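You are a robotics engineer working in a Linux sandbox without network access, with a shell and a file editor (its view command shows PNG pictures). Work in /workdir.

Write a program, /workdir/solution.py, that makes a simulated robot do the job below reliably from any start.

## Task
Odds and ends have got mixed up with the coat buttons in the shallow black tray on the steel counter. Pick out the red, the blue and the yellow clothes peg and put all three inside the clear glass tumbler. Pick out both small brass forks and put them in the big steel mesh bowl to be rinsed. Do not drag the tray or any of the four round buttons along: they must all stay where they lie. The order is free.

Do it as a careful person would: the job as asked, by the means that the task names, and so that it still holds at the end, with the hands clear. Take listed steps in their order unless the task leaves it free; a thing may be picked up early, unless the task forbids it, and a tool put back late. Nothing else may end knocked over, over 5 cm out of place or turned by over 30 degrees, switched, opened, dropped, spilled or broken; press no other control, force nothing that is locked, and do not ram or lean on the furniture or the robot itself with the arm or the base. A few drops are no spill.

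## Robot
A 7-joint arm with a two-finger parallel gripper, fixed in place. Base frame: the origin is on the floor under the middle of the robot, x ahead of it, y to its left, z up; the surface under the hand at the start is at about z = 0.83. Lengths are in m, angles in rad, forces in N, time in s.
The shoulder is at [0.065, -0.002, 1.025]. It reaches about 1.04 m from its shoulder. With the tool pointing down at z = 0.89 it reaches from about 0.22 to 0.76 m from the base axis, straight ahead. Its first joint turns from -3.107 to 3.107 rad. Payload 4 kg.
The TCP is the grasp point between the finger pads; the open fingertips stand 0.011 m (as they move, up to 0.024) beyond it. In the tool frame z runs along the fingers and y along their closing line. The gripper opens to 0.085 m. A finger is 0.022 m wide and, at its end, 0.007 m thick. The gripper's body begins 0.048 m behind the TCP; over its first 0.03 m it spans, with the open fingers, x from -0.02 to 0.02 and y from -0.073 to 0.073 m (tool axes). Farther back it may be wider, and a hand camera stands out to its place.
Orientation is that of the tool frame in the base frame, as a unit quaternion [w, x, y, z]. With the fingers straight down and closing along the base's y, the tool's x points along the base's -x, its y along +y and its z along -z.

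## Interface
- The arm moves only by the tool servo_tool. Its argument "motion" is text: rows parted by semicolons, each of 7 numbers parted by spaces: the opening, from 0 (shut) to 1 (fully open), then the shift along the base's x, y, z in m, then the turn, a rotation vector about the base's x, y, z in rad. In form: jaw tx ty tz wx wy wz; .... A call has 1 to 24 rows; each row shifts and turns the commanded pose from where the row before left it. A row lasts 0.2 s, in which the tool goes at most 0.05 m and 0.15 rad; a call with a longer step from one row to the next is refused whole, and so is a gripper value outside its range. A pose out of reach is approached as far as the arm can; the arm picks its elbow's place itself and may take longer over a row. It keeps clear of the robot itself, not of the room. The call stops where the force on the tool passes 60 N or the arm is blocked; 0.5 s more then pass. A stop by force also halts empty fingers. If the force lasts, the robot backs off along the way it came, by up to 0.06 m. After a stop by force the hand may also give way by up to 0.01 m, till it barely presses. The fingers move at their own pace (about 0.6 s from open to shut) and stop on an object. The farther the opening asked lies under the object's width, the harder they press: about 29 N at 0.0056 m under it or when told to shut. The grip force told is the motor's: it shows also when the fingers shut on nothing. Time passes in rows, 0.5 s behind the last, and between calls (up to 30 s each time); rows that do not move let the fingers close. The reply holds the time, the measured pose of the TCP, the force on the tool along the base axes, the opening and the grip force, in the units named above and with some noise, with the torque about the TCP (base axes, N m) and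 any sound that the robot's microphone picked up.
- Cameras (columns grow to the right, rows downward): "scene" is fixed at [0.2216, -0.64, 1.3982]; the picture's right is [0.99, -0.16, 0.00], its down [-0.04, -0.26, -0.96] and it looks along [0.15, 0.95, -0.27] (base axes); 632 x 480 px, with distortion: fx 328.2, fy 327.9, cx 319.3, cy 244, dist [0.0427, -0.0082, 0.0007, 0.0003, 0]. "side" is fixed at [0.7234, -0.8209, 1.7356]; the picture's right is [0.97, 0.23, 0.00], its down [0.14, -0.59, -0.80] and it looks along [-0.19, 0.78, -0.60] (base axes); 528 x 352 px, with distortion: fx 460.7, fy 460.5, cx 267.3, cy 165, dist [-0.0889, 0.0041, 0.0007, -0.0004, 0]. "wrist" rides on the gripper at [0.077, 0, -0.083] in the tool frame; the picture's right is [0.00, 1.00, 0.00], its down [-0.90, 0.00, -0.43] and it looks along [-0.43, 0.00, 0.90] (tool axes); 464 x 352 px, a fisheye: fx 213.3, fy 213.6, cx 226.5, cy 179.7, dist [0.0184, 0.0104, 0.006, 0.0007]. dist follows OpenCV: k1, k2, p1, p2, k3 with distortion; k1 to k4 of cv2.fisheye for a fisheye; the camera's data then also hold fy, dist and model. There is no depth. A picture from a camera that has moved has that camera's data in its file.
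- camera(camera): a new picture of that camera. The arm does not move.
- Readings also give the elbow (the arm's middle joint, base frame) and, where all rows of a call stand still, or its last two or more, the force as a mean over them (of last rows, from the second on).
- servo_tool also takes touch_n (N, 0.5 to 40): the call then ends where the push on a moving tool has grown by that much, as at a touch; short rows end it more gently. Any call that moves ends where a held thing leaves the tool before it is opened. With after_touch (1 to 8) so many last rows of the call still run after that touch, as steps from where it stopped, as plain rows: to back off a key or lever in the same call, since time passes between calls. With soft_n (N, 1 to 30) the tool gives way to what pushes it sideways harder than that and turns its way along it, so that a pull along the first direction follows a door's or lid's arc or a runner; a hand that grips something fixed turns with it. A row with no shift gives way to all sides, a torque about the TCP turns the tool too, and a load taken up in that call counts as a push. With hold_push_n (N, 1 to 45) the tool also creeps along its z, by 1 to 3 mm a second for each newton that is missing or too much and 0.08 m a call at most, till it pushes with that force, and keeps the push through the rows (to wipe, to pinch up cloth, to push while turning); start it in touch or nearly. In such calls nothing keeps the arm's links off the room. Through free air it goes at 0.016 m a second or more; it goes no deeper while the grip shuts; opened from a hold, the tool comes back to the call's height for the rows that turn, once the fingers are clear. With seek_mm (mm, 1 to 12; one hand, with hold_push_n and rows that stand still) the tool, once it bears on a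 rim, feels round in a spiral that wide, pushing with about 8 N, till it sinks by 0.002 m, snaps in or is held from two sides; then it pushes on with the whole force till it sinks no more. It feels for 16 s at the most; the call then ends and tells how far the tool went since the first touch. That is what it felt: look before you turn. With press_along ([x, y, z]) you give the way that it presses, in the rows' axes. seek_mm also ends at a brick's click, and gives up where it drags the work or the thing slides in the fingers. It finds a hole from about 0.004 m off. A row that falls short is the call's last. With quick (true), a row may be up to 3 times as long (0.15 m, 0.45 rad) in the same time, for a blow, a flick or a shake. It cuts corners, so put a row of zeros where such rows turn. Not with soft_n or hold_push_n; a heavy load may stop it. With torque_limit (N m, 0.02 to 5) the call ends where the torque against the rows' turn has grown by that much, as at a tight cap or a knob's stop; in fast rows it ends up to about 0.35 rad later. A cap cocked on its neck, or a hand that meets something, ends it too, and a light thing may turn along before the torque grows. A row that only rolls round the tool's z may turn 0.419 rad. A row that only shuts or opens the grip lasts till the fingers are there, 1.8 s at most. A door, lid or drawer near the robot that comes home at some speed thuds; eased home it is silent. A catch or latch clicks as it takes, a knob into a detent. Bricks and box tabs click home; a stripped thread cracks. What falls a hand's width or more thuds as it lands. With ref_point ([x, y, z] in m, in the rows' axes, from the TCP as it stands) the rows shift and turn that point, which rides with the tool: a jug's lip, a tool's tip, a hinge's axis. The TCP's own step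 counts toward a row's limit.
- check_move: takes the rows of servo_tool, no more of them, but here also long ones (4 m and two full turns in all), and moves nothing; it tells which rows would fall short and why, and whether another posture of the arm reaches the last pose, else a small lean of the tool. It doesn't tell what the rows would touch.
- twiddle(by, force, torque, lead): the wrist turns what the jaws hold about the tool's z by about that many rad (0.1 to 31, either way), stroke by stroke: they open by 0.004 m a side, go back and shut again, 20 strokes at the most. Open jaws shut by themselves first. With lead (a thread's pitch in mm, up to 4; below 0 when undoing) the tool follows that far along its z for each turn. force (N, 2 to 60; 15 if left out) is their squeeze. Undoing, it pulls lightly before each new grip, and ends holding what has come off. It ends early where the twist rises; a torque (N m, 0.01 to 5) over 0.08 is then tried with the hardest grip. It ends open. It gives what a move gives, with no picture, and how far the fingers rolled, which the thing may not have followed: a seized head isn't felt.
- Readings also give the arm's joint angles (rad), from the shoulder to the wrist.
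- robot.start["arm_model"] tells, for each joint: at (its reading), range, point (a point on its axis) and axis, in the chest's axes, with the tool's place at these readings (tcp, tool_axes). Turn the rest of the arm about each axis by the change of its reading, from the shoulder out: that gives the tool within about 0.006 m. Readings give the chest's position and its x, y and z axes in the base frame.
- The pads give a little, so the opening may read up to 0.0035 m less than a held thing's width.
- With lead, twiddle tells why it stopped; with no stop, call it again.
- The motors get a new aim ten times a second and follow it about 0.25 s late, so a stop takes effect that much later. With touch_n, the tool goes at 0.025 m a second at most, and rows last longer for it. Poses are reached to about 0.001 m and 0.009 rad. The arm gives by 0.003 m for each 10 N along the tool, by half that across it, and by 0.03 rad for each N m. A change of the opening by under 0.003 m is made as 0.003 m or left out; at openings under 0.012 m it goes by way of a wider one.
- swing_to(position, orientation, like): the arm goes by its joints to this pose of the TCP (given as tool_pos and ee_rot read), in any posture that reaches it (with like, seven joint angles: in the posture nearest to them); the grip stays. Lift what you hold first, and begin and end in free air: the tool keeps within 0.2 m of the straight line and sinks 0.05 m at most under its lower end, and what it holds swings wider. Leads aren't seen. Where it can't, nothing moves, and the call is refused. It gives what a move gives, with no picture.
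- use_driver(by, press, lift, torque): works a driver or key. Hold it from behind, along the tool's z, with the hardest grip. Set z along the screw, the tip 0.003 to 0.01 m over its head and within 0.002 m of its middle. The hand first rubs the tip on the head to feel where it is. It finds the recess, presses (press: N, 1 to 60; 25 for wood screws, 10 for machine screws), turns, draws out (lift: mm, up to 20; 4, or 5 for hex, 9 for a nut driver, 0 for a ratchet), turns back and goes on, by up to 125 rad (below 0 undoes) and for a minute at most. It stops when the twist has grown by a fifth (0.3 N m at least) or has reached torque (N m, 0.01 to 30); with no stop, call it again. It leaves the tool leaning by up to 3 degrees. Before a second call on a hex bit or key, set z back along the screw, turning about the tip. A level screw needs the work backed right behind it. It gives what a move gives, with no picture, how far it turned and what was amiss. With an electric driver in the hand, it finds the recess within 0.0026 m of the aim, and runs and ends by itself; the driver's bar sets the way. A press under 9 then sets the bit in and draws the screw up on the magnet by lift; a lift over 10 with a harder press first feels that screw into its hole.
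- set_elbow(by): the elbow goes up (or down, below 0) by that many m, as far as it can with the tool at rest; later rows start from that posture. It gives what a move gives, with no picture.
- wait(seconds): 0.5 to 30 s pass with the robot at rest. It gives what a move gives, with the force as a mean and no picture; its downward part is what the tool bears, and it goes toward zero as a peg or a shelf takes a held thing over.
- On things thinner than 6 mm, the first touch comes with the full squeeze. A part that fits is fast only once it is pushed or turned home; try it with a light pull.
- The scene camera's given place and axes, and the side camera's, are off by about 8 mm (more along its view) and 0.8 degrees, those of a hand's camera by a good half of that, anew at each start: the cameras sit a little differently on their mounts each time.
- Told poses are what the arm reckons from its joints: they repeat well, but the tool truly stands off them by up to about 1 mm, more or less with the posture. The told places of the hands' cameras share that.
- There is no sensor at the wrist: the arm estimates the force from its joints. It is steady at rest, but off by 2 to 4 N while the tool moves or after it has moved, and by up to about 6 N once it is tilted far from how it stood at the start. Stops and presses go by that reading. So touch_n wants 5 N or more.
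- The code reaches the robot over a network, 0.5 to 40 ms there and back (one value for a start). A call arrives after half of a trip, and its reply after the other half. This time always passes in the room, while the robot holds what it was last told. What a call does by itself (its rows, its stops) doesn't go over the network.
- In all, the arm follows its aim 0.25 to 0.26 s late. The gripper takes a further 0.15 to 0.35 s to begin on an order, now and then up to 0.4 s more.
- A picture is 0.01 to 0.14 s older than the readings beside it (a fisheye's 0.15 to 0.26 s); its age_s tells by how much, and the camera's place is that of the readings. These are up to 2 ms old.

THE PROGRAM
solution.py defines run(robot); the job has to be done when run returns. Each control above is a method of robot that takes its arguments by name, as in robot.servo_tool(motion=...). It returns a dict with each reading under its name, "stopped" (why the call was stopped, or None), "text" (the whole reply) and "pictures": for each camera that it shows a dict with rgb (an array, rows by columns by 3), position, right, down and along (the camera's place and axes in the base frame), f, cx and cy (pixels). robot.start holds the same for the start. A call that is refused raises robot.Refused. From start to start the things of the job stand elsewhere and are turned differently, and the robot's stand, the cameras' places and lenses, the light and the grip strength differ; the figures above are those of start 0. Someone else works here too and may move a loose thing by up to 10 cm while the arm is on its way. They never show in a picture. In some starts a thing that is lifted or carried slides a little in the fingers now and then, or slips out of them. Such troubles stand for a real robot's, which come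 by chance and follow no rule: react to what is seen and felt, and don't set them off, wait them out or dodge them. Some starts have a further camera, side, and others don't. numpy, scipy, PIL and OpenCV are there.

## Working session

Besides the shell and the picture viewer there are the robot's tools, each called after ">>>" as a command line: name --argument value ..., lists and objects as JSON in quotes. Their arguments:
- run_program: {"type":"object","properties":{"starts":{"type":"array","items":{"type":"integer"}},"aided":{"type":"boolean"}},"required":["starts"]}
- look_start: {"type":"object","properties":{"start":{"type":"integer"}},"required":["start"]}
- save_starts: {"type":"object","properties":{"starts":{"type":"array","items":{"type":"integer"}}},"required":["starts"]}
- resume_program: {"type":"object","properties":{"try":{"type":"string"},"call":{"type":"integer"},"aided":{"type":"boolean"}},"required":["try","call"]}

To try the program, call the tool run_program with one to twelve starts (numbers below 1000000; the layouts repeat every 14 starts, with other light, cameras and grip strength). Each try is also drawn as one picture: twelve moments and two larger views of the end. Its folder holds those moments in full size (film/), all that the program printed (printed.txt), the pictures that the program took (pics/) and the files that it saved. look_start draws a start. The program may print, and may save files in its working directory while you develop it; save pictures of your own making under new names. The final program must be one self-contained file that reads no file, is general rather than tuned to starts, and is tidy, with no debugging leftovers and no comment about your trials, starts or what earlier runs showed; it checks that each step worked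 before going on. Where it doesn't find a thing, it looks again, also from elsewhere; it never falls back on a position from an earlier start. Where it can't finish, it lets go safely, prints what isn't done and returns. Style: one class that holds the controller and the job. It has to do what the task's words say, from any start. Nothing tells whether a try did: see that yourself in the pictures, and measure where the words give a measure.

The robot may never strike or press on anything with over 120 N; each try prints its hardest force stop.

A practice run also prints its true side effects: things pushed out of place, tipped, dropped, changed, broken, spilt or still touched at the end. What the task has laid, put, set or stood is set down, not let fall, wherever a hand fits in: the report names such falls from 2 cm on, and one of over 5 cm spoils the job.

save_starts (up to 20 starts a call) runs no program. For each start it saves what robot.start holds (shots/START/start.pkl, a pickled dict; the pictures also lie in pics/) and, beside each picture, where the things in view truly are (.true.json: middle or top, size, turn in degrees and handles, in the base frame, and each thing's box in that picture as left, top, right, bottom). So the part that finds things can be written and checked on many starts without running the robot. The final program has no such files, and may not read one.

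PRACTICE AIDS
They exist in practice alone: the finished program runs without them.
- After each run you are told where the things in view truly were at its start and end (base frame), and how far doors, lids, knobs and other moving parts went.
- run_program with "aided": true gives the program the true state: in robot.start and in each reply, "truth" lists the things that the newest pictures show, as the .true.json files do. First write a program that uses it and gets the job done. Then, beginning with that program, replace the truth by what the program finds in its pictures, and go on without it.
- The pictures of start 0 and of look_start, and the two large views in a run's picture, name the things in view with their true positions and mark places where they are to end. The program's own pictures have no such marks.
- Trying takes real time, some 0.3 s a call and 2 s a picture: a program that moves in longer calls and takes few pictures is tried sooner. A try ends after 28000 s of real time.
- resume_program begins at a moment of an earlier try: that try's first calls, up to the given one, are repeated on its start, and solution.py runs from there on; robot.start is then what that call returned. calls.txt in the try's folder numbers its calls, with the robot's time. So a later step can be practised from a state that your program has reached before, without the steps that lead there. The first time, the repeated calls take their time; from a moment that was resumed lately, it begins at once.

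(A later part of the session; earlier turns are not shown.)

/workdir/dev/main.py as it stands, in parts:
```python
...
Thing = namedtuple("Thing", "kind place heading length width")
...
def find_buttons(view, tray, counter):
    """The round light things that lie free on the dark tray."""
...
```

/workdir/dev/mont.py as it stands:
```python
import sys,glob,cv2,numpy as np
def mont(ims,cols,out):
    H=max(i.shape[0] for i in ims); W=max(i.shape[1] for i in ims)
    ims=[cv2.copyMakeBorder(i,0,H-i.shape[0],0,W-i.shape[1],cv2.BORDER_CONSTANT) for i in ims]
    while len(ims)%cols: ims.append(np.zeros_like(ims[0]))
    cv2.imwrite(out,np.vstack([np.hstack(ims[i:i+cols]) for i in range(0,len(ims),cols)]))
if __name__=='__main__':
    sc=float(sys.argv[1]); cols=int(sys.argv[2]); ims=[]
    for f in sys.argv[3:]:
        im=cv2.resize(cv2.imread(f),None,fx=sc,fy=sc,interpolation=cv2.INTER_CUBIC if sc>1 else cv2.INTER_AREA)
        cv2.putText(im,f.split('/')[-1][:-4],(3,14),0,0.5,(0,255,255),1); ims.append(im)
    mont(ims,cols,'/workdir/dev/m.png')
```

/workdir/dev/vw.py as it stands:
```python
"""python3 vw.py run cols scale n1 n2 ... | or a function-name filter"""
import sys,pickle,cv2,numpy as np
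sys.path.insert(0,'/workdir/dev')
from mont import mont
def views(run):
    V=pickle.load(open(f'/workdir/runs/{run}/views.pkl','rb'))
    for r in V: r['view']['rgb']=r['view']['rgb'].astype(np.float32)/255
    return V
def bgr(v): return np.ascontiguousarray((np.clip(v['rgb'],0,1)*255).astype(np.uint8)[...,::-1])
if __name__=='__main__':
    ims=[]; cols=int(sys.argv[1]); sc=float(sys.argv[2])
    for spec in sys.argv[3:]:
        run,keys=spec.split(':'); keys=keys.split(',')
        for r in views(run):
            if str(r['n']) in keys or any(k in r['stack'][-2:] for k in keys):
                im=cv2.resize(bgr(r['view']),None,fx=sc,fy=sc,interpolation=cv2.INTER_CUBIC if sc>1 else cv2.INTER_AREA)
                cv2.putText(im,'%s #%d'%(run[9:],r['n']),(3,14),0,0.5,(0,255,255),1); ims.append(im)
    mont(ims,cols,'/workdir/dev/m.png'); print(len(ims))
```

>>> run_program --starts '[40,41,42,43,44,45,46,47,48,49]'

```text
start 40: the program ran to its end; ended at 336 s after 212 calls; force stops 0; side effects: fruit fork was dropped, not set down; brass fruit fork was let fall 7 cm into its place; picture: runs/035_start40/film.png
truly, at the start (base frame, m): red clothes peg middle [0.494, 0.077, 0.839], turned -45.0 degrees; glass tumbler middle [0.721, -0.081, 0.885], turned -24.0 degrees; blue clothes peg middle [0.567, 0.013, 0.839], turned 45.0 degrees; yellow clothes peg middle [0.613, 0.194, 0.839], turned 45.0 degrees; brass fruit fork middle [0.672, 0.142, 0.836], turned -15.0 degrees; mesh rinsing bowl middle [0.364, 0.294, 0.893], turned -45.0 degrees; brass fruit fork middle [0.583, 0.11, 0.836], turned -45.0 degrees; grey coat button middle [0.506, 0.025, 0.837], turned -45.0 degrees; white coat button middle [0.523, 0.12, 0.837], turned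 -45.0 degrees; brown coat button middle [0.643, 0.099, 0.837], turned -45.0 degrees; green coat button middle [0.668, 0.195, 0.837], turned -45.0 degrees; blue clothes peg one arm middle [0.557, 0.021, 0.839], turned to -0.0 degrees (shut 0.0, open 24.0); red clothes peg one arm middle [0.502, 0.087, 0.839], turned to -0.0 degrees (shut 0.0, open 24.0); baking tray middle [0.583, 0.11, 0.842], turned 45.0 degrees
truly, at the end (base frame, m): red clothes peg middle [0.731, -0.074, 0.871], turned -128.0 degrees; glass tumbler middle [0.721, -0.081, 0.885], turned -25.0 degrees; blue clothes peg middle [0.724, -0.083, 0.871], turned 49.0 degrees; yellow clothes peg middle [0.707, -0.077, 0.871], turned 138.0 degrees; brass fruit fork middle [0.364, 0.322, 0.837], turned -15.0 degrees; mesh rinsing bowl middle [0.364, 0.294, 0.893], turned -45.0 degrees; brass fruit fork middle [0.345, 0.277, 0.837], turned -55.0 degrees; grey coat button middle [0.506, 0.025, 0.837], turned -45.0 degrees; white coat button middle [0.524, 0.121, 0.837], turned -45.0 degrees; brown coat button middle [0.644, 0.099, 0.837], turned -45.0 degrees; green coat button middle [0.669, 0.195, 0.837], turned -45.0 degrees; yellow clothes peg one arm middle [0.711, -0.088, 0.872], turned to -0.0 degrees (shut 0.0, open 24.0); red clothes peg one arm middle [0.721, -0.066, 0.872], turned to -0.0 degrees (shut 0.0, open 24.0); blue clothes peg one arm middle [0.732, -0.091, 0.872], turned to -0.0 degrees (shut 0.0, open 24.0); dish soap block middle [0.834, -0.141, 0.848], turned -45.0 degrees; soap dish middle [0.834, -0.141, 0.838], turned -45.0 degrees
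truly, parts that move: blue clothes peg one arm turns from 0 (shut) to 24 (open) degrees: -0 at the start, -0 to -0 on the way, -0 at the end; red clothes peg one arm turns from 0 (shut) to 24 (open) degrees: -0 at the start, -0 to -0 on the way, -0 at the end; yellow clothes peg one arm turns from 0 (shut) to 24 (open) degrees: -0 at the start, -0 to -0 on the way, -0 at the end
Setback: it slipped out of the fingers
Setback: it slipped out of the fingers
Done.

start 41: the program ran to its end; ended at 348 s after 205 calls; force stops 0; side effects: none; picture: runs/035_start41/film.png
truly, at the start (base frame, m): red clothes peg middle [0.494, 0.077, 0.839], turned -45.0 degrees; glass tumbler middle [0.702, -0.123, 0.885], turned 110.0 degrees; blue clothes peg middle [0.567, 0.013, 0.839], turned 45.0 degrees; yellow clothes peg middle [0.613, 0.194, 0.839], turned 45.0 degrees; brass fruit fork middle [0.672, 0.142, 0.836], turned -15.0 degrees; mesh rinsing bowl middle [0.364, 0.294, 0.893], turned -45.0 degrees; brass fruit fork middle [0.583, 0.11, 0.836], turned -45.0 degrees; grey coat button middle [0.506, 0.025, 0.837], turned -45.0 degrees; white coat button middle [0.523, 0.12, 0.837], turned -45.0 degrees; brown coat button middle [0.643, 0.099, 0.837], turned -45.0 degrees; green coat button middle [0.668, 0.195, 0.837], turned -45.0 degrees; red clothes peg one arm middle [0.502, 0.087, 0.839], turned to -0.0 degrees (shut 0.0, open 24.0); small brown pot lid middle [0.53, 0.474, 1.072], turned -45.0 degrees; baking tray middle [0.583, 0.11, 0.842], turned 45.0 degrees; small brown pot middle [0.53, 0.474, 1.006], turned -45.0 degrees; blue clothes peg one arm middle [0.557, 0.021, 0.839], turned to -0.0 degrees (shut 0.0, open 24.0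)
truly, at the end (base frame, m): red clothes peg middle [0.711, -0.111, 0.871], turned -81.0 degrees; glass tumbler middle [0.702, -0.124, 0.885], turned 110.0 degrees; blue clothes peg middle [0.711, -0.123, 0.871], turned 152.0 degrees; yellow clothes peg middle [0.696, -0.123, 0.871], turned -12.0 degrees; brass fruit fork middle [0.351, 0.271, 0.837], turned -20.0 degrees; mesh rinsing bowl middle [0.364, 0.294, 0.893], turned -45.0 degrees; brass fruit fork middle [0.377, 0.315, 0.837], turned -45.0 degrees; grey coat button middle [0.506, 0.025, 0.837], turned -45.0 degrees; white coat button middle [0.523, 0.12, 0.837], turned -45.0 degrees; brown coat button middle [0.643, 0.099, 0.837], turned -45.0 degrees; green coat button middle [0.668, 0.195, 0.837], turned -45.0 degrees; yellow clothes peg one arm middle [0.692, -0.135, 0.872], turned to -0.0 degrees (shut 0.0, open 24.0); red clothes peg one arm middle [0.699, -0.108, 0.872], turned to -0.0 degrees (shut 0.0, open 24.0); blue clothes peg one arm middle [0.706, -0.134, 0.872], turned to -0.0 degrees (shut 0.0, open 24.0); pink scouring wad middle [0.787, -0.267, 0.858]; dish soap block middle [0.834, -0.141, 0.848], turned -45.0 degrees
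truly, parts that move: red clothes peg one arm turns from 0 (shut) to 24 (open) degrees: -0 at the start, -0 to -0 on the way, -0 at the end; blue clothes peg one arm turns from 0 (shut) to 24 (open) degrees: -0 at the start, -0 to -0 on the way, -0 at the end; yellow clothes peg one arm turns from 0 (shut) to 24 (open) degrees: -0 at the start, -0 to -0 on the way, -0 at the end
Setback: it slipped out of the fingers
Setback: the move fell short
Done.

start 42: the program ran to its end; ended at 272 s after 165 calls; force stops 0; side effects: none; picture: runs/035_start42/film.png
truly, at the start (base frame, m): red clothes peg middle [0.494, 0.077, 0.839], turned -45.0 degrees; glass tumbler middle [0.749, -0.06, 0.885], turned -44.0 degrees; blue clothes peg middle [0.567, 0.013, 0.839], turned 45.0 degrees; yellow clothes peg middle [0.613, 0.194, 0.839], turned 45.0 degrees; brass fruit fork middle [0.672, 0.142, 0.836], turned -15.0 degrees; mesh rinsing bowl middle [0.364, 0.294, 0.893], turned -45.0 degrees; brass fruit fork middle [0.583, 0.11, 0.836], turned -45.0 degrees; grey coat button middle [0.506, 0.025, 0.837], turned -45.0 degrees; white coat button middle [0.523, 0.12, 0.837], turned -45.0 degrees; brown coat button middle [0.643, 0.099, 0.837], turned -45.0 degrees; green coat button middle [0.668, 0.195, 0.837], turned -45.0 degrees; red clothes peg one arm middle [0.502, 0.087, 0.839], turned to -0.0 degrees (shut 0.0, open 24.0); blue clothes peg one arm middle [0.557, 0.021, 0.839], turned to -0.0 degrees (shut 0.0, open 24.0); baking tray middle [0.583, 0.11, 0.842], turned 45.0 degrees
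truly, at the end (base frame, m): red clothes peg middle [0.755, -0.073, 0.871], turned -173.0 degrees; glass tumbler middle [0.749, -0.06, 0.885], turned -44.0 degrees; blue clothes peg middle [0.741, -0.045, 0.871], turned 5.0 degrees; yellow clothes peg middle [0.753, -0.049, 0.871], turned -118.0 degrees; brass fruit fork middle [0.353, 0.272, 0.837], turned -15.0 degrees; mesh rinsing bowl middle [0.364, 0.294, 0.893], turned -45.0 degrees; brass fruit fork middle [0.377, 0.317, 0.837], turned -45.0 degrees; grey coat button middle [0.506, 0.025, 0.837], turned -45.0 degrees; white coat button middle [0.523, 0.121, 0.837], turned -45.0 degrees; brown coat button middle [0.644, 0.099, 0.837], turned -45.0 degrees; green coat button middle [0.668, 0.195, 0.837], turned -45.0 degrees; red clothes peg one arm middle [0.743, -0.074, 0.872], turned to -0.0 degrees (shut 0.0, open 24.0); blue clothes peg one arm middle [0.741, -0.057, 0.872], turned to -0.0 degrees (shut 0.0, open 24.0); yellow clothes peg one arm middle [0.758, -0.06, 0.872], turned to -0.0 degrees (shut 0.0, open 24.0); dish soap block middle [0.834, -0.141, 0.848], turned -45.0 degrees; soap dish middle [0.834, -0.141, 0.838], turned -45.0 degrees
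truly, parts that move: red clothes peg one arm turns from 0 (shut) to 24 (open) degrees: -0 at the start, -0 to -0 on the way, -0 at the end; blue clothes peg one arm turns from 0 (shut) to 24 (open) degrees: -0 at the start, -0 to -0 on the way, -0 at the end; yellow clothes peg one arm turns from 0 (shut) to 24 (open) degrees: -0 at the start, -0 to -0 on the way, -0 at the end
Done.

start 43: the program ran to its end; ended at 266 s after 164 calls; force stops 0; side effects: none; picture: runs/035_start43/film.png
truly, at the start (base frame, m): red clothes peg middle [0.494, 0.077, 0.839], turned -45.0 degrees; glass tumbler middle [0.675, -0.13, 0.885], turned 123.0 degrees; blue clothes peg middle [0.567, 0.013, 0.839], turned 45.0 degrees; yellow clothes peg middle [0.613, 0.194, 0.839], turned 45.0 degrees; brass fruit fork middle [0.672, 0.142, 0.836], turned -15.0 degrees; mesh rinsing bowl middle [0.364, 0.294, 0.893], turned -45.0 degrees; brass fruit fork middle [0.583, 0.11, 0.836], turned -45.0 degrees; grey coat button middle [0.506, 0.025, 0.837], turned -45.0 degrees; white coat button middle [0.523, 0.12, 0.837], turned -45.0 degrees; brown coat button middle [0.643, 0.099, 0.837], turned -45.0 degrees; green coat button middle [0.668, 0.195, 0.837], turned -45.0 degrees; red clothes peg one arm middle [0.502, 0.087, 0.839], turned to -0.0 degrees (shut 0.0, open 24.0); blue clothes peg one arm middle [0.557, 0.021, 0.839], turned to -0.0 degrees (shut 0.0, open 24.0); baking tray middle [0.583, 0.11, 0.842], turned 45.0 degrees
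truly, at the end (base frame, m): red clothes peg middle [0.675, -0.12, 0.871], turned -157.0 degrees; glass tumbler middle [0.675, -0.13, 0.885], turned 123.0 degrees; blue clothes peg middle [0.691, -0.13, 0.871], turned 143.0 degrees; yellow clothes peg middle [0.674, -0.132, 0.871], turned 136.0 degrees; brass fruit fork middle [0.353, 0.272, 0.837], turned -15.0 degrees; mesh rinsing bowl middle [0.364, 0.294, 0.893], turned -45.0 degrees; brass fruit fork middle [0.378, 0.315, 0.837], turned -45.0 degrees; grey coat button middle [0.506, 0.025, 0.837], turned -45.0 degrees; white coat button middle [0.523, 0.12, 0.837], turned -45.0 degrees; brown coat button middle [0.643, 0.099, 0.837], turned -45.0 degrees; green coat button middle [0.668, 0.195, 0.837], turned -45.0 degrees; yellow clothes peg one arm middle [0.666, -0.141, 0.873], turned to -0.0 degrees (shut 0.0, open 24.0); red clothes peg one arm middle [0.664, -0.124, 0.872], turned to -0.0 degrees (shut 0.0, open 24.0); blue clothes peg one arm middle [0.684, -0.14, 0.873], turned to -0.0 degrees (shut 0.0, open 24.0); pink scouring wad middle [0.787, -0.267, 0.858]; dish soap block middle [0.834, -0.141, 0.848], turned -45.0 degrees
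truly, parts that move: red clothes peg one arm turns from 0 (shut) to 24 (open) degrees: -0 at the start, -0 to -0 on the way, -0 at the end; blue clothes peg one arm turns from 0 (shut) to 24 (open) degrees: -0 at the start, -0 to -0 on the way, -0 at the end; yellow clothes peg one arm turns from 0 (shut) to 24 (open) degrees: -0 at the start, -0 to -0 on the way, -0 at the end
Done.

start 44: the program ran to its end; ended at 401 s after 248 calls; force stops 0; side effects: none; picture: runs/035_start44/film.png
truly, at the start (base frame, m): red clothes peg middle [0.459, 0.112, 0.839], turned -45.0 degrees; glass tumbler middle [0.704, 0.013, 0.885], turned -1.0 degrees; blue clothes peg middle [0.531, 0.049, 0.839], turned 45.0 degrees; yellow clothes peg middle [0.577, 0.229, 0.839], turned 45.0 degrees; brass fruit fork middle [0.636, 0.177, 0.836], turned -15.0 degrees; mesh rinsing bowl middle [0.329, 0.329, 0.893], turned -45.0 degrees; brass fruit fork middle [0.548, 0.145, 0.836], turned -45.0 degrees; grey coat button middle [0.47, 0.06, 0.837], turned -45.0 degrees; white coat button middle [0.488, 0.156, 0.837], turned -45.0 degrees; brown coat button middle [0.608, 0.135, 0.837], turned -45.0 degrees; green coat button middle [0.633, 0.23, 0.837], turned -45.0 degrees; red clothes peg one arm middle [0.466, 0.122, 0.839], turned to -0.0 degrees (shut 0.0, open 24.0); blue clothes peg one arm middle [0.522, 0.056, 0.839], turned to -0.0 degrees (shut 0.0, open 24.0); baking tray middle [0.548, 0.145, 0.842], turned 45.0 degrees; yellow clothes peg one arm middle [0.568, 0.237, 0.839], turned to -0.0 degrees (shut 0.0, open 24.0)
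truly, at the end (base frame, m): red clothes peg middle [0.717, 0.008, 0.871], turned 139.0 degrees; glass tumbler middle [0.704, 0.013, 0.885], turned -1.0 degrees; blue clothes peg middle [0.69, 0.018, 0.871], turned 162.0 degrees; yellow clothes peg middle [0.71, 0.03, 0.871], turned -49.0 degrees; brass fruit fork middle [0.317, 0.309, 0.837], turned -16.0 degrees; mesh rinsing bowl middle [0.329, 0.329, 0.893], turned -45.0 degrees; brass fruit fork middle [0.345, 0.352, 0.837], turned -46.0 degrees; grey coat button middle [0.47, 0.06, 0.837], turned -45.0 degrees; white coat button middle [0.488, 0.156, 0.837], turned -45.0 degrees; brown coat button middle [0.608, 0.135, 0.837], turned -45.0 degrees; green coat button middle [0.633, 0.23, 0.837], turned -45.0 degrees; blue clothes peg one arm middle [0.698, 0.008, 0.872], turned to -0.0 degrees (shut 0.0, open 24.0); yellow clothes peg one arm middle [0.701, 0.023, 0.873], turned to -0.0 degrees (shut 0.0, open 24.0); red clothes peg one arm middle [0.708, 0.001, 0.872], turned to -0.0 degrees (shut 0.0, open 24.0); dish soap block middle [0.799, -0.106, 0.848], turned -45.0 degrees; soap dish middle [0.799, -0.106, 0.838], turned -45.0 degrees
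truly, parts that move: red clothes peg one arm turns from 0 (shut) to 24 (open) degrees: -0 at the start, -0 to -0 on the way, -0 at the end; blue clothes peg one arm turns from 0 (shut) to 24 (open) degrees: -0 at the start, -0 to -0 on the way, -0 at the end; yellow clothes peg one arm turns from 0 (shut) to 24 (open) degrees: -0 at the start, -0 to -0 on the way, -0 at the end
Setback: the peg has slid in the fingers
Setback: the fingers did not get hold of it
Setback: the peg has slid in the fingers
Done.

start 45: the program ran to its end; ended at 283 s after 168 calls; force stops 0; side effects: none; picture: runs/035_start45/film.png
truly, at the start (base frame, m): red clothes peg middle [0.404, -0.345, 0.839], turned -90.0 degrees; glass tumbler middle [0.362, -0.601, 0.885], turned -135.0 degrees; blue clothes peg middle [0.41, -0.441, 0.839], turned 0.0 degrees; yellow clothes peg middle [0.57, -0.346, 0.839], turned 0.0 degrees; brass fruit fork middle [0.575, -0.425, 0.836], turned -60.0 degrees; mesh rinsing bowl middle [0.465, -0.1, 0.893], turned -90.0 degrees; brass fruit fork middle [0.49, -0.385, 0.836], turned -90.0 degrees; grey coat button middle [0.375, -0.39, 0.837], turned -90.0 degrees; white coat button middle [0.455, -0.335, 0.837], turned -90.0 degrees; brown coat button middle [0.525, -0.435, 0.837], turned -90.0 degrees; green coat button middle [0.61, -0.385, 0.837], turned -90.0 degrees; small brown pot lid middle [0.71, -0.09, 1.072], turned -90.0 degrees; small brown pot middle [0.71, -0.09, 1.006], turned -90.0 degrees; red clothes peg one arm middle [0.416, -0.344, 0.839], turned to -0.0 degrees (shut 0.0, open 24.0); chilli flakes jar middle [0.765, -0.23, 1.182], turned -110.0 degrees; steel plate middle [0.71, -0.09, 0.961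], turned -90.0 degrees
truly, at the end (base frame, m): red clothes peg middle [0.364, -0.609, 0.875], turned 2.0 degrees; glass tumbler middle [0.362, -0.601, 0.885], turned -135.0 degrees; blue clothes peg middle [0.368, -0.587, 0.871], turned -94.0 degrees; yellow clothes peg middle [0.36, -0.598, 0.871], turned -93.0 degrees; brass fruit fork middle [0.486, -0.081, 0.837], turned -60.0 degrees; mesh rinsing bowl middle [0.465, -0.1, 0.893], turned -90.0 degrees; brass fruit fork middle [0.442, -0.095, 0.837], turned -90.0 degrees; grey coat button middle [0.377, -0.39, 0.837], turned -90.0 degrees; white coat button middle [0.457, -0.335, 0.837], turned -90.0 degrees; brown coat button middle [0.527, -0.436, 0.837], turned -90.0 degrees; green coat button middle [0.612, -0.386, 0.837], turned -90.0 degrees; yellow clothes peg one arm middle [0.348, -0.597, 0.873], turned to -0.0 degrees (shut 0.0, open 24.0); blue clothes peg one arm middle [0.356, -0.586, 0.873], turned to -0.0 degrees (shut 0.0, open 24.0); red clothes peg one arm middle [0.352, -0.609, 0.873], turned to -0.0 degrees (shut 0.0, open 24.0); pink scouring wad middle [0.368, -0.796, 0.858]; dish soap block middle [0.49, -0.74, 0.848], turned -90.0 degrees
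truly, parts that move: red clothes peg one arm turns from 0 (shut) to 24 (open) degrees: -0 at the start, -0 to -0 on the way, -0 at the end; blue clothes peg one arm turns from 0 (shut) to 24 (open) degrees: -0 at the start, -0 to -0 on the way, -0 at the end; yellow clothes peg one arm turns from 0 (shut) to 24 (open) degrees: -0 at the start, -0 to -0 on the way, -0 at the end
Done.

start 46: the program ran to its end; ended at 300 s after 178 calls; force stops 0; side effects: none; picture: runs/035_start46/film.png
truly, at the start (base frame, m): red clothes peg middle [0.345, 0.404, 0.839], turned 0.0 degrees; glass tumbler middle [0.586, 0.34, 0.885], turned -85.0 degrees; blue clothes peg middle [0.441, 0.41, 0.839], turned 90.0 degrees; yellow clothes peg middle [0.346, 0.57, 0.839], turned 90.0 degrees; brass fruit fork middle [0.425, 0.575, 0.836], turned 30.0 degrees; mesh rinsing bowl middle [0.1, 0.465, 0.893], turned 0.0 degrees; brass fruit fork middle [0.385, 0.49, 0.836], turned 0.0 degrees; grey coat button middle [0.39, 0.375, 0.837], turned 0.0 degrees; white coat button middle [0.335, 0.455, 0.837], turned 0.0 degrees; brown coat button middle [0.435, 0.525, 0.837], turned 0.0 degrees; green coat button middle [0.385, 0.61, 0.837], turned 0.0 degrees; small brown pot lid middle [0.09, 0.71, 1.072], turned 0.0 degrees; small brown pot middle [0.09, 0.71, 1.006], turned 0.0 degrees; steel plate middle [0.09, 0.71, 0.961], turned 0.0 degrees; white stew pot lid middle [-0.24, 0.625, 1.026], turned 5.0 degrees; chilli flakes jar middle [0.23, 0.765, 1.182], turned -20.0 degrees
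truly, at the end (base frame, m): red clothes peg middle [0.584, 0.343, 0.871], turned 78.0 degrees; glass tumbler middle [0.586, 0.34, 0.885], turned -85.0 degrees; blue clothes peg middle [0.596, 0.351, 0.871], turned 34.0 degrees; yellow clothes peg middle [0.577, 0.329, 0.871], turned 70.0 degrees; brass fruit fork middle [0.108, 0.442, 0.837], turned 30.0 degrees; mesh rinsing bowl middle [0.1, 0.465, 0.893], turned 0.0 degrees; brass fruit fork middle [0.096, 0.491, 0.837], turned -1.0 degrees; grey coat button middle [0.39, 0.375, 0.837], turned 0.0 degrees; white coat button middle [0.335, 0.455, 0.837], turned 0.0 degrees; brown coat button middle [0.435, 0.525, 0.837], turned 0.0 degrees; green coat button middle [0.385, 0.61, 0.837], turned 0.0 degrees; yellow clothes peg one arm middle [0.588, 0.327, 0.872], turned to -0.0 degrees (shut 0.0, open 24.0); red clothes peg one arm middle [0.572, 0.341, 0.872], turned to -0.0 degrees (shut 0.0, open 24.0); blue clothes peg one arm middle [0.599, 0.339, 0.872], turned to -0.0 degrees (shut 0.0, open 24.0); pink scouring wad middle [0.795, 0.368, 0.858]; baking tray middle [0.385, 0.49, 0.842], turned 90.0 degrees
truly, parts that move: red clothes peg one arm turns from 0 (shut) to 24 (open) degrees: -0 at the start, -0 to -0 on the way, -0 at the end; blue clothes peg one arm turns from 0 (shut) to 24 (open) degrees: -0 at the start, -0 to -0 on the way, -0 at the end; yellow clothes peg one arm turns from 0 (shut) to 24 (open) degrees: -0 at the start, -0 to -0 on the way, -0 at the end
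Done.

start 47: the program ran to its end; ended at 274 s after 167 calls; force stops 0; side effects: none; picture: runs/035_start47/film.png
truly, at the start (base frame, m): red clothes peg middle [0.459, 0.112, 0.839], turned -45.0 degrees; glass tumbler middle [0.597, -0.076, 0.885], turned -57.0 degrees; blue clothes peg middle [0.531, 0.049, 0.839], turned 45.0 degrees; yellow clothes peg middle [0.577, 0.229, 0.839], turned 45.0 degrees; brass fruit fork middle [0.636, 0.177, 0.836], turned -15.0 degrees; mesh rinsing bowl middle [0.329, 0.329, 0.893], turned -45.0 degrees; brass fruit fork middle [0.548, 0.145, 0.836], turned -45.0 degrees; grey coat button middle [0.47, 0.06, 0.837], turned -45.0 degrees; white coat button middle [0.488, 0.156, 0.837], turned -45.0 degrees; brown coat button middle [0.608, 0.135, 0.837], turned -45.0 degrees; green coat button middle [0.633, 0.23, 0.837], turned -45.0 degrees; red clothes peg one arm middle [0.466, 0.122, 0.839], turned to -0.0 degrees (shut 0.0, open 24.0); roasted sesame jar middle [0.679, 0.403, 1.182], turned -57.0 degrees; chilli flakes jar middle [0.633, 0.449, 1.182], turned -65.0 degrees; sea salt jar middle [0.725, 0.357, 1.182], turned -49.0 degrees
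truly, at the end (base frame, m): red clothes peg middle [0.602, -0.063, 0.871], turned 105.0 degrees; glass tumbler middle [0.597, -0.076, 0.885], turned -57.0 degrees; blue clothes peg middle [0.589, -0.063, 0.871], turned 70.0 degrees; yellow clothes peg middle [0.608, -0.087, 0.871], turned 111.0 degrees; brass fruit fork middle [0.314, 0.306, 0.837], turned -15.0 degrees; mesh rinsing bowl middle [0.328, 0.331, 0.893], turned -45.0 degrees; brass fruit fork middle [0.324, 0.363, 0.84], turned -42.0 degrees; grey coat button middle [0.47, 0.06, 0.837], turned -45.0 degrees; white coat button middle [0.488, 0.156, 0.837], turned -45.0 degrees; brown coat button middle [0.608, 0.135, 0.837], turned -45.0 degrees; green coat button middle [0.633, 0.23, 0.837], turned -45.0 degrees; blue clothes peg one arm middle [0.593, -0.074, 0.872], turned to -0.0 degrees (shut 0.0, open 24.0); yellow clothes peg one arm middle [0.596, -0.091, 0.872], turned to -0.0 degrees (shut 0.0, open 24.0); red clothes peg one arm middle [0.607, -0.074, 0.872], turned to -0.0 degrees (shut 0.0, open 24.0); baking tray middle [0.548, 0.145, 0.842], turned 45.0 degrees; pink scouring wad middle [0.752, -0.231, 0.858]
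truly, parts that move: red clothes peg one arm turns from 0 (shut) to 24 (open) degrees: -0 at the start, -0 to -0 on the way, -0 at the end; blue clothes peg one arm turns from 0 (shut) to 24 (open) degrees: -0 at the start, -0 to -0 on the way, -0 at the end; yellow clothes peg one arm turns from 0 (shut) to 24 (open) degrees: -0 at the start, -0 to -0 on the way, -0 at the end
Done.

start 48: the program ran to its end; ended at 442 s after 278 calls; force stops 0; side effects: fruit fork was dropped, not set down; brass fruit fork was let fall 12 cm into its place; picture: runs/035_start48/film.png
truly, at the start (base frame, m): red clothes peg middle [0.404, -0.345, 0.839], turned -90.0 degrees; glass tumbler middle [0.391, -0.608, 0.885], turned -12.0 degrees; blue clothes peg middle [0.41, -0.441, 0.839], turned 0.0 degrees; yellow clothes peg middle [0.57, -0.346, 0.839], turned 0.0 degrees; brass fruit fork middle [0.575, -0.425, 0.836], turned -60.0 degrees; mesh rinsing bowl middle [0.465, -0.1, 0.893], turned -90.0 degrees; brass fruit fork middle [0.49, -0.385, 0.836], turned -90.0 degrees; grey coat button middle [0.375, -0.39, 0.837], turned -90.0 degrees; white coat button middle [0.455, -0.335, 0.837], turned -90.0 degrees; brown coat button middle [0.525, -0.435, 0.837], turned -90.0 degrees; green coat button middle [0.61, -0.385, 0.837], turned -90.0 degrees; red clothes peg one arm middle [0.416, -0.344, 0.839], turned to -0.0 degrees (shut 0.0, open 24.0); blue clothes peg one arm middle [0.409, -0.429, 0.839], turned to -0.0 degrees (shut 0.0, open 24.0)
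truly, at the end (base frame, m): red clothes peg middle [0.403, -0.6, 0.871], turned 155.0 degrees; glass tumbler middle [0.391, -0.608, 0.885], turned -12.0 degrees; blue clothes peg middle [0.388, -0.593, 0.871], turned 155.0 degrees; yellow clothes peg middle [0.389, -0.611, 0.871], turned 165.0 degrees; brass fruit fork middle [0.544, -0.438, 0.836], turned -63.0 degrees; mesh rinsing bowl middle [0.465, -0.1, 0.893], turned -90.0 degrees; brass fruit fork middle [0.49, -0.385, 0.836], turned -90.0 degrees; grey coat button middle [0.375, -0.39, 0.837], turned -90.0 degrees; white coat button middle [0.455, -0.335, 0.837], turned -90.0 degrees; brown coat button middle [0.521, -0.443, 0.837], turned -93.0 degrees; green coat button middle [0.61, -0.385, 0.837], turned -90.0 degrees; blue clothes peg one arm middle [0.378, -0.6, 0.872], turned to -0.0 degrees (shut 0.0, open 24.0); yellow clothes peg one arm middle [0.388, -0.623, 0.872], turned to -0.0 degrees (shut 0.0, open 24.0); red clothes peg one arm middle [0.404, -0.612, 0.872], turned to -0.0 degrees (shut 0.0, open 24.0); pink scouring wad middle [0.368, -0.796, 0.858]; dish soap block middle [0.49, -0.74, 0.848], turned -90.0 degrees
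truly, parts that move: red clothes peg one arm turns from 0 (shut) to 24 (open) degrees: -0 at the start, -0 to -0 on the way, -0 at the end; blue clothes peg one arm turns from 0 (shut) to 24 (open) degrees: -0 at the start, -0 to -0 on the way, -0 at the end; yellow clothes peg one arm turns from 0 (shut) to 24 (open) degrees: -0 at the start, -0 to -0 on the way, -0 at the end
Setback: it slipped out of the fingers
Setback: the fingers met something on the way down
Setback: the fingers met something on the way down
Setback: the fingers did not get hold of it
Setback: it slipped out of the fingers
Setback: it slipped out of the fingers
Setback: the fingers did not get hold of it
Setback: the fingers did not get hold of it
Setback: the fingers did not get hold of it
Setback: the fingers did not get hold of it
Setback: the fingers did not get hold of it
Setback: the fingers did not get hold of it
Setback: the fingers did not get hold of it
Not done: a fork is not in the bowl; a fork is not in the bowl.

start 49: the program ran to its end; ended at 347 s after 208 calls; force stops 0; side effects: fruit fork was dropped, not set down; brass fruit fork was let fall 12 cm into its place; picture: runs/035_start49/film.png
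truly, at the start (base frame, m): red clothes peg middle [0.494, 0.077, 0.839], turned -45.0 degrees; glass tumbler middle [0.695, -0.138, 0.885], turned -133.0 degrees; blue clothes peg middle [0.567, 0.013, 0.839], turned 45.0 degrees; yellow clothes peg middle [0.613, 0.194, 0.839], turned 45.0 degrees; brass fruit fork middle [0.672, 0.142, 0.836], turned -15.0 degrees; mesh rinsing bowl middle [0.364, 0.294, 0.893], turned -45.0 degrees; brass fruit fork middle [0.583, 0.11, 0.836], turned -45.0 degrees; grey coat button middle [0.506, 0.025, 0.837], turned -45.0 degrees; white coat button middle [0.523, 0.12, 0.837], turned -45.0 degrees; brown coat button middle [0.643, 0.099, 0.837], turned -45.0 degrees; green coat button middle [0.668, 0.195, 0.837], turned -45.0 degrees; red clothes peg one arm middle [0.502, 0.087, 0.839], turned to -0.0 degrees (shut 0.0, open 24.0); blue clothes peg one arm middle [0.557, 0.021, 0.839], turned to -0.0 degrees (shut 0.0, open 24.0); baking tray middle [0.583, 0.11, 0.842], turned 45.0 degrees; yellow clothes peg one arm middle [0.603, 0.201, 0.839], turned to -0.0 degrees (shut 0.0, open 24.0); small brown pot lid middle [0.53, 0.474, 1.072], turned -45.0 degrees
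truly, at the end (base frame, m): red clothes peg middle [0.699, -0.131, 0.909], turned -57.0 degrees; glass tumbler middle [0.695, -0.138, 0.885], turned -133.0 degrees; blue clothes peg middle [0.685, -0.123, 0.871], turned 9.0 degrees; yellow clothes peg middle [0.706, -0.14, 0.871], turned -55.0 degrees; brass fruit fork middle [0.351, 0.275, 0.837], turned -15.0 degrees; mesh rinsing bowl middle [0.364, 0.294, 0.893], turned -45.0 degrees; brass fruit fork middle [0.376, 0.316, 0.837], turned -43.0 degrees; grey coat button middle [0.506, 0.025, 0.837], turned -45.0 degrees; white coat button middle [0.523, 0.12, 0.837], turned -45.0 degrees; brown coat button middle [0.643, 0.099, 0.837], turned -45.0 degrees; green coat button middle [0.668, 0.195, 0.837], turned -45.0 degrees; red clothes peg one arm middle [0.689, -0.137, 0.91], turned to -0.0 degrees (shut 0.0, open 24.0); blue clothes peg one arm middle [0.686, -0.135, 0.872], turned to -0.0 degrees (shut 0.0, open 24.0); yellow clothes peg one arm middle [0.696, -0.147, 0.872], turned to -0.0 degrees (shut 0.0, open 24.0); pink scouring wad middle [0.787, -0.267, 0.858]; dish soap block middle [0.834, -0.141, 0.848], turned -45.0 degrees
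truly, parts that move: red clothes peg one arm turns from 0 (shut) to 24 (open) degrees: -0 at the start, -0 to -0 on the way, -0 at the end; blue clothes peg one arm turns from 0 (shut) to 24 (open) degrees: -0 at the start, -0 to -0 on the way, -0 at the end; yellow clothes peg one arm turns from 0 (shut) to 24 (open) degrees: -0 at the start, -0 to -0 on the way, -0 at the end
Setback: it slipped out of the fingers
Setback: it slipped out of the fingers
Setback: it slipped out of the fingers
Done.
```

```bash
cd /workdir && cp dev/p1_vision.py dev/p1_v35.bak; cp dev/p2_control.py dev/p2_v35.bak; awk '/> bowl_fork/{c++} c>=1' runs/035_start48/debug.txt | grep -E "> bowl_fork|! pick|left the tool|TOUCH|servo1 .* g[1-9][0-9]|< \(brass" | sed -E 's/q\[[^]]*\]//; s/^ +//; s/stopped in//' | head -46 | cut -c1-128
```

```text
> bowl_fork  brass([0.5753 -0.4244 0.8359] -60 L122 W13)
< (brass([0.5733 -0.4234 0.8359] -60 L123 W11), G(P([0.5733 -0.4234 0.8589] -60 0) roll0 o20))
#34 servo17 t57.8 [0.5738, -0.4232, 0.8581] F[-1.3, 0.4, 2.0] w0.0196 g0   row 14: TOUCH
#36 servo1 t59.8 [0.5737, -0.4231, 0.8592] F[-1.2, 0.0, 0.4] w0.0100 g21  
#39 servo21 t63.0 [0.5733, -0.4228, 1.0045] F[-0.5, 1.2, -1.8] w0.0000 g17  heard: thud  row 6: the held thing left the tool
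> bowl_fork  brass([0.5438 -0.4370 0.8359] -63 L121 W13)
< (brass([0.5422 -0.4362 0.8359] -63 L122 W11), G(P([0.5422 -0.4362 0.8589] -63 0) roll0 o20))
#51 servo17 t81.3 [0.5425, -0.4363, 0.8641] F[-2.8, 0.7, 2.1] w0.0196 g0   row 10: TOUCH
#53 servo15 t84.3 [0.5419, -0.4361, 0.8643] F[-1.4, 1.6, 3.1] w0.0196 g0   row 8: TOUCH
! pick: Setback('the fingers met something on the way down')
> bowl_fork  brass([0.5437 -0.4371 0.8359] -62 L122 W13)
< (brass([0.5422 -0.4359 0.8359] -63 L123 W11), G(P([0.5422 -0.4359 0.8589] -63 0) roll0 o20))
#63 servo17 t100.9 [0.5423, -0.436, 0.864] F[-1.7, 0.3, 0.2] w0.0200 g0   row 11: TOUCH
#65 servo15 t103.8 [0.5427, -0.4362, 0.8641] F[-3.3, -0.4, 0.1] w0.0200 g0   row 7: TOUCH
! pick: Setback('the fingers met something on the way down')
> bowl_fork  brass([0.5437 -0.4375 0.8359] -62 L122 W13)
< (brass([0.5424 -0.4359 0.8359] -63 L123 W11), G(P([0.5424 -0.4359 0.8589] -63 0) roll0 o20))
#75 servo16 t120.4 [0.5426, -0.4367, 0.8641] F[-1.9, 0.5, 2.1] w0.0204 g0   row 10: TOUCH
#77 servo1 t122.4 [0.5424, -0.4366, 0.865] F[-2.1, 0.9, 1.4] w0.0000 g17  
! pick: Setback('the fingers did not get hold of it')
#88 servo1 t138.1 [0.3772, -0.4345, 0.8661] F[-0.4, -1.4, 2.0] w0.0116 g21  
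#110 servo1 t171.4 [0.5363, -0.34, 0.8668] F[-2.1, -1.5, 0.7] w0.0112 g20  
#115 servo24 t177.7 [0.4622, -0.4604, 1.0376] F[-2.3, -1.0, -0.7] w0.0000 g16  heard: thud  row 22: the held thing left the tool
#125 servo1 t192.3 [0.3755, -0.4144, 0.8681] F[-2.7, -0.1, -1.2] w0.0116 g20  
#126 servo5 t193.7 [0.3749, -0.4145, 0.9179] F[-2.5, 0.6, 0.3] w0.0000 g17   row 5: the held thing left the tool
! pick: Setback('it slipped out of the fingers')
#137 servo1 t208.0 [0.3655, -0.4141, 0.8675] F[-0.7, 0.0, 1.2] w0.0112 g21  
#161 servo1 t249.7 [0.4095, -0.3254, 0.8586] F[-1.9, -0.4, 0.9] w0.0168 g21  
#165 servo17 t260.6 [0.3926, -0.4452, 0.8587] F[-2.3, 0.0, 1.2] w0.0164 g21   row 14: TOUCH
#177 servo1 t275.8 [0.3836, -0.4454, 0.8675] F[-2.6, -0.1, -0.5] w0.0000 g18  
! pick: Setback('the fingers did not get hold of it')
#188 servo1 t289.7 [0.3702, -0.4107, 0.8676] F[-2.7, 1.1, 1.8] w0.0116 g21  
> bowl_fork  brass([0.5438 -0.4373 0.8359] -63 L122 W13)
< (brass([0.5423 -0.4359 0.8359] -63 L123 W11), G(P([0.5423 -0.4359 0.8589] -63 0) roll0 o20))
#210 servo16 t328.3 [0.5428, -0.4363, 0.8642] F[-0.8, 2.0, -0.4] w0.0200 g0   row 15: TOUCH
#212 servo1 t330.3 [0.5425, -0.436, 0.8653] F[-1.3, 0.9, -0.2] w0.0000 g16  
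! pick: Setback('the fingers did not get hold of it')
> bowl_fork  brass([0.5440 -0.4376 0.8359] -63 L122 W13)
< (brass([0.5423 -0.4360 0.8359] -63 L123 W11), G(P([0.5423 -0.4360 0.8589] -63 0) roll0 o20))
#221 servo16 t347.1 [0.5425, -0.437, 0.8642] F[-1.0, 1.8, 2.0] w0.0204 g0   row 13: TOUCH
#223 servo1 t349.1 [0.5424, -0.437, 0.8652] F[-0.7, 1.0, 0.3] w0.0000 g17  
! pick: Setback('the fingers did not get hold of it')
> bowl_fork  brass([0.5439 -0.4374 0.8359] -63 L121 W13)
< (brass([0.5422 -0.4358 0.8359] -63 L122 W11), G(P([0.5422 -0.4358 0.8589] -63 0) roll0 o20))
#232 servo16 t366.4 [0.5428, -0.4357, 0.8639] F[-2.8, 0.7, -0.2] w0.0196 g0   row 15: TOUCH
#234 servo1 t368.6 [0.5428, -0.4357, 0.8652] F[-1.3, 1.0, -0.5] w0.0000 g17  
```

```bash
cd /workdir/dev && python3 - <<'E'
import sys; sys.path.insert(0,'.')
import cv2,numpy as np, main as M
from vw import views,bgr
from mont import mont
V={r['n']:r for r in views('035_start48')}
ims=[]
print([n for n in V if 28<n<80])
for n in [k for k in V if 40<k<52][-2:]:
    r=V[n]; tray=M.Thing(*r['tray'])
    print(n,[(np.round(b.place[:2],3).tolist()) for b in M.find_buttons(r['view'],tray,r['counter'])])
    ims.append(cv2.resize(bgr(r['view']),None,fx=1.3,fy=1.3))
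mont(ims,2,'m.png')
E
```

```text
[30, 33, 47, 50, 59, 62, 71, 74]
47 [[0.373, -0.39], [0.609, -0.384], [0.454, -0.334]]
50 [[0.608, -0.384]]
```

View /workdir/dev/m.png

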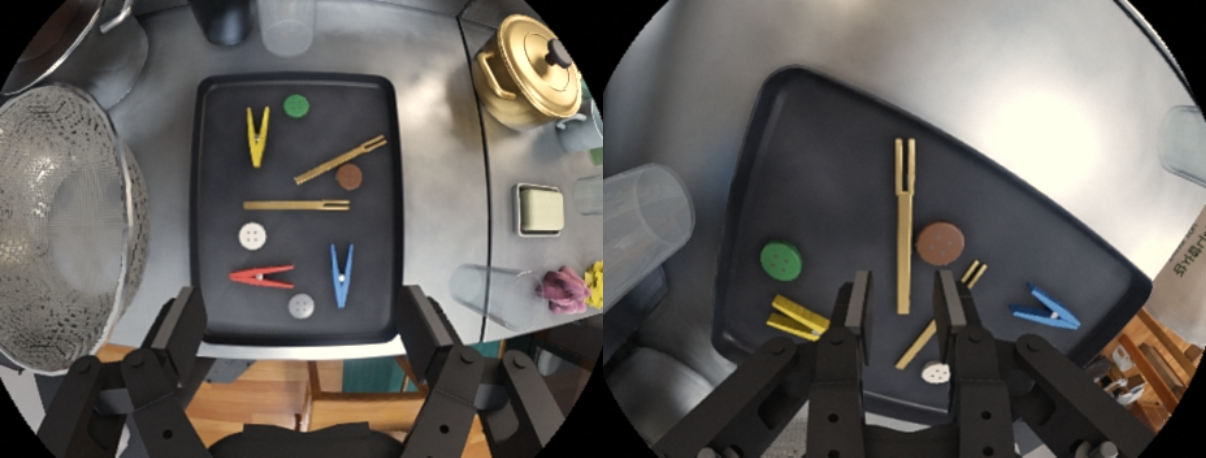

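```bash
cd /workdir && for r in 40 49; do echo == $r; awk '/> bowl_fork/{c++} /> glass_peg/{exit} c>=1' runs/035_start$r/debug.txt | grep -E "> bowl_fork|! pick|left the tool|> set_down|servo1 .* g[1-9][0-9]" | sed -E 's/q\[[^]]*\]//; s/F\[[^]]*\]//; s/^ +//; s/stopped in//; s/the held thing left the tool/SLIP/' | cut -c1-100; done
```

```text
== 40
> bowl_fork  brass([0.5825 0.1117 0.8362] -44 L118 W11)
#36 servo1 t61.7 [0.5828, 0.1112, 0.8591]  w0.0100 g34  
#41 servo5 t68.8 [0.3753, 0.3144, 0.8969]  w0.0000 g25   row 4: SLIP
> bowl_fork  brass([0.3544 0.3030 0.8372] 125 L117 W10)
#55 servo1 t92.5 [0.3551, 0.3025, 0.8602]  w0.0100 g34  
> set_down  P([0.3439 0.2772 0.8607] 125 0)
> bowl_fork  brass([0.6709 0.1436 0.8362] -15 L120 W12)
#76 servo1 t125.8 [0.6713, 0.1427, 0.8592]  w0.0100 g33  
> set_down  P([0.3641 0.3218 0.8607] -15 0)
== 49
> bowl_fork  brass([0.5816 0.1092 0.8361] -45 L118 W12)
#36 servo1 t61.5 [0.5822, 0.1089, 0.8574]  w0.0101 g28  
#39 servo19 t66.1 [0.4375, 0.253, 1.006]  w0.0000 g22   row 14: SLIP
> bowl_fork  brass([0.3743 0.2825 0.8371] -42 L117 W10)
#53 servo1 t90.6 [0.3746, 0.2818, 0.8589]  w0.0101 g28  
> set_down  P([0.3750 0.3160 0.8606] -43 0)
> bowl_fork  brass([0.6694 0.1402 0.8361] -15 L120 W12)
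#74 servo1 t124.9 [0.6709, 0.1411, 0.8571]  w0.0101 g28  
> set_down  P([0.3504 0.2741 0.8606] -15 0)
```

```bash
cd /workdir && s(){ sed -E 's/q\[[^]]*\]//; s/^ +//; s/stopped in//; s/the held thing left the tool/SLIP/' | cut -c1-${1:-118}; }; echo 45; grep -E "TOUCH|servo1 .* g[1-9][0-9]|calibrate" runs/035_start45/debug.txt | s; echo 47; grep -m3 -E "TOUCH|> set_down" runs/035_start47/debug.txt | s; grep -m2 -A1 "> still_at" runs/035_start47/debug.txt | head -2| s; echo 41; grep -B2 "fell short" runs/035_start41/debug.txt | grep -m2 "#" | s 230; echo 44; grep -E "seen_length|! (pick|glass_peg)|servo1 .* g[1-9][0-9]" runs/035_start44/debug.txt | sed -n '3,19p' | s 90
```

```text
45
calibrate  -> ([0.0045 -0.0008 -0.0007 -0.0048 0.0042 0.0018], 0.8296)
#34 servo17 t60.2 [0.5754, -0.4244, 0.8584] F[-0.7, 0.5, 1.7] w0.0205 g0   row 14: TOUCH
#36 servo1 t62.2 [0.5755, -0.4242, 0.8594] F[-0.2, 0.5, 0.9] w0.0101 g25  
#42 servo16 t73.6 [0.4868, -0.0806, 0.8603] F[-0.4, 0.7, 1.5] w0.0101 g26   row 10: TOUCH
#55 servo17 t95.6 [0.4912, -0.3845, 0.8581] F[-0.7, 1.3, 2.3] w0.0205 g0   row 15: TOUCH
#57 servo1 t97.7 [0.4915, -0.3845, 0.8593] F[-0.6, 1.2, 1.4] w0.0101 g26  
#63 servo16 t108.5 [0.4434, -0.0941, 0.8603] F[-1.2, 0.3, 1.0] w0.0101 g26   row 11: TOUCH
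#81 servo1 t137.6 [0.3774, -0.4376, 0.8609] F[-2.9, 3.0, 1.1] w0.0137 g26  
#103 servo1 t172.0 [0.5392, -0.342, 0.8609] F[-2.3, 2.3, 1.7] w0.0144 g26  
#123 servo17 t207.5 [0.4115, -0.3267, 0.858] F[-1.9, 1.6, 3.1] w0.0256 g0   row 15: TOUCH
#125 servo1 t209.6 [0.4116, -0.3267, 0.8591] F[-0.9, 0.7, 0.8] w0.0169 g26  
#129 servo17 t220.3 [0.4137, -0.446, 0.859] F[-1.2, 0.0, 2.0] w0.0169 g26   row 12: TOUCH
#141 servo1 t235.7 [0.4045, -0.447, 0.8622] F[-2.4, 1.1, 0.9] w0.0148 g26  
47
#34 servo17 t58.9 [0.5481, 0.145, 0.8584] F[-1.1, 0.3, 2.2] w0.0195 g0   row 13: TOUCH
> set_down  P([0.3422 0.3510 0.8604] -46 0)
#42 servo16 t71.2 [0.3431, 0.3506, 0.8625] F[-1.5, -0.8, 1.3] w0.0039 g34   row 8: TOUCH
> still_at  view40 bowl_support [0.3278 0.3292 0.8299]
find_round bowl_support -> (([0.3273 0.3282 0.8299], 0.4217))
41
#121 servo24 t201.4 [0.6477, 0.0002, 1.0409] F[1.8, -1.2, 0.8] w0.0137 g40  
#122 servo15 t204.8 [0.687, -0.111, 1.0432] F[0.8, 0.2, 2.2] w0.0137 g39  out of reach, approached as far as the arm can: row 11 (row 11: joint 7 at its end (1 is at the shoulder); short by 0.011 m and 0.087 rad)
44
#78 servo1 t127.1 [0.5048, 0.0297, 0.8602] F[-0.4, 1.4, 1.3] w0.0140 g36  
seen_length view80 blue -> 0.0785
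seen_length view80 blue -> 0.0785
seen_length view84 blue -> 0.0690
seen_length view84 blue -> 0.0690
! glass_peg: Setback('the peg has slid in the fingers')
#102 servo1 t166.4 [0.529, 0.0383, 0.8613] F[-0.2, 1.0, 1.5] w0.0000 g29  
! pick: Setback('the fingers did not get hold of it')
! glass_peg: Setback('the fingers did not get hold of it')
#113 servo1 t182.2 [0.5507, 0.2097, 0.8604] F[-1.3, 0.8, 1.3] w0.0137 g36  
seen_length view115 yellow -> 0.0775
seen_length view115 yellow -> 0.0775
seen_length view119 yellow -> 0.0745
seen_length view119 yellow -> 0.0745
#141 servo1 t225.8 [0.5134, -0.0056, 0.864] F[-0.1, 0.3, 0.9] w0.0184 g36  
#159 servo1 t250.9 [0.526, 0.0371, 0.8601] F[0.1, 1.8, 1.8] w0.0137 g36  
seen_length view161 blue -> 0.0785
```

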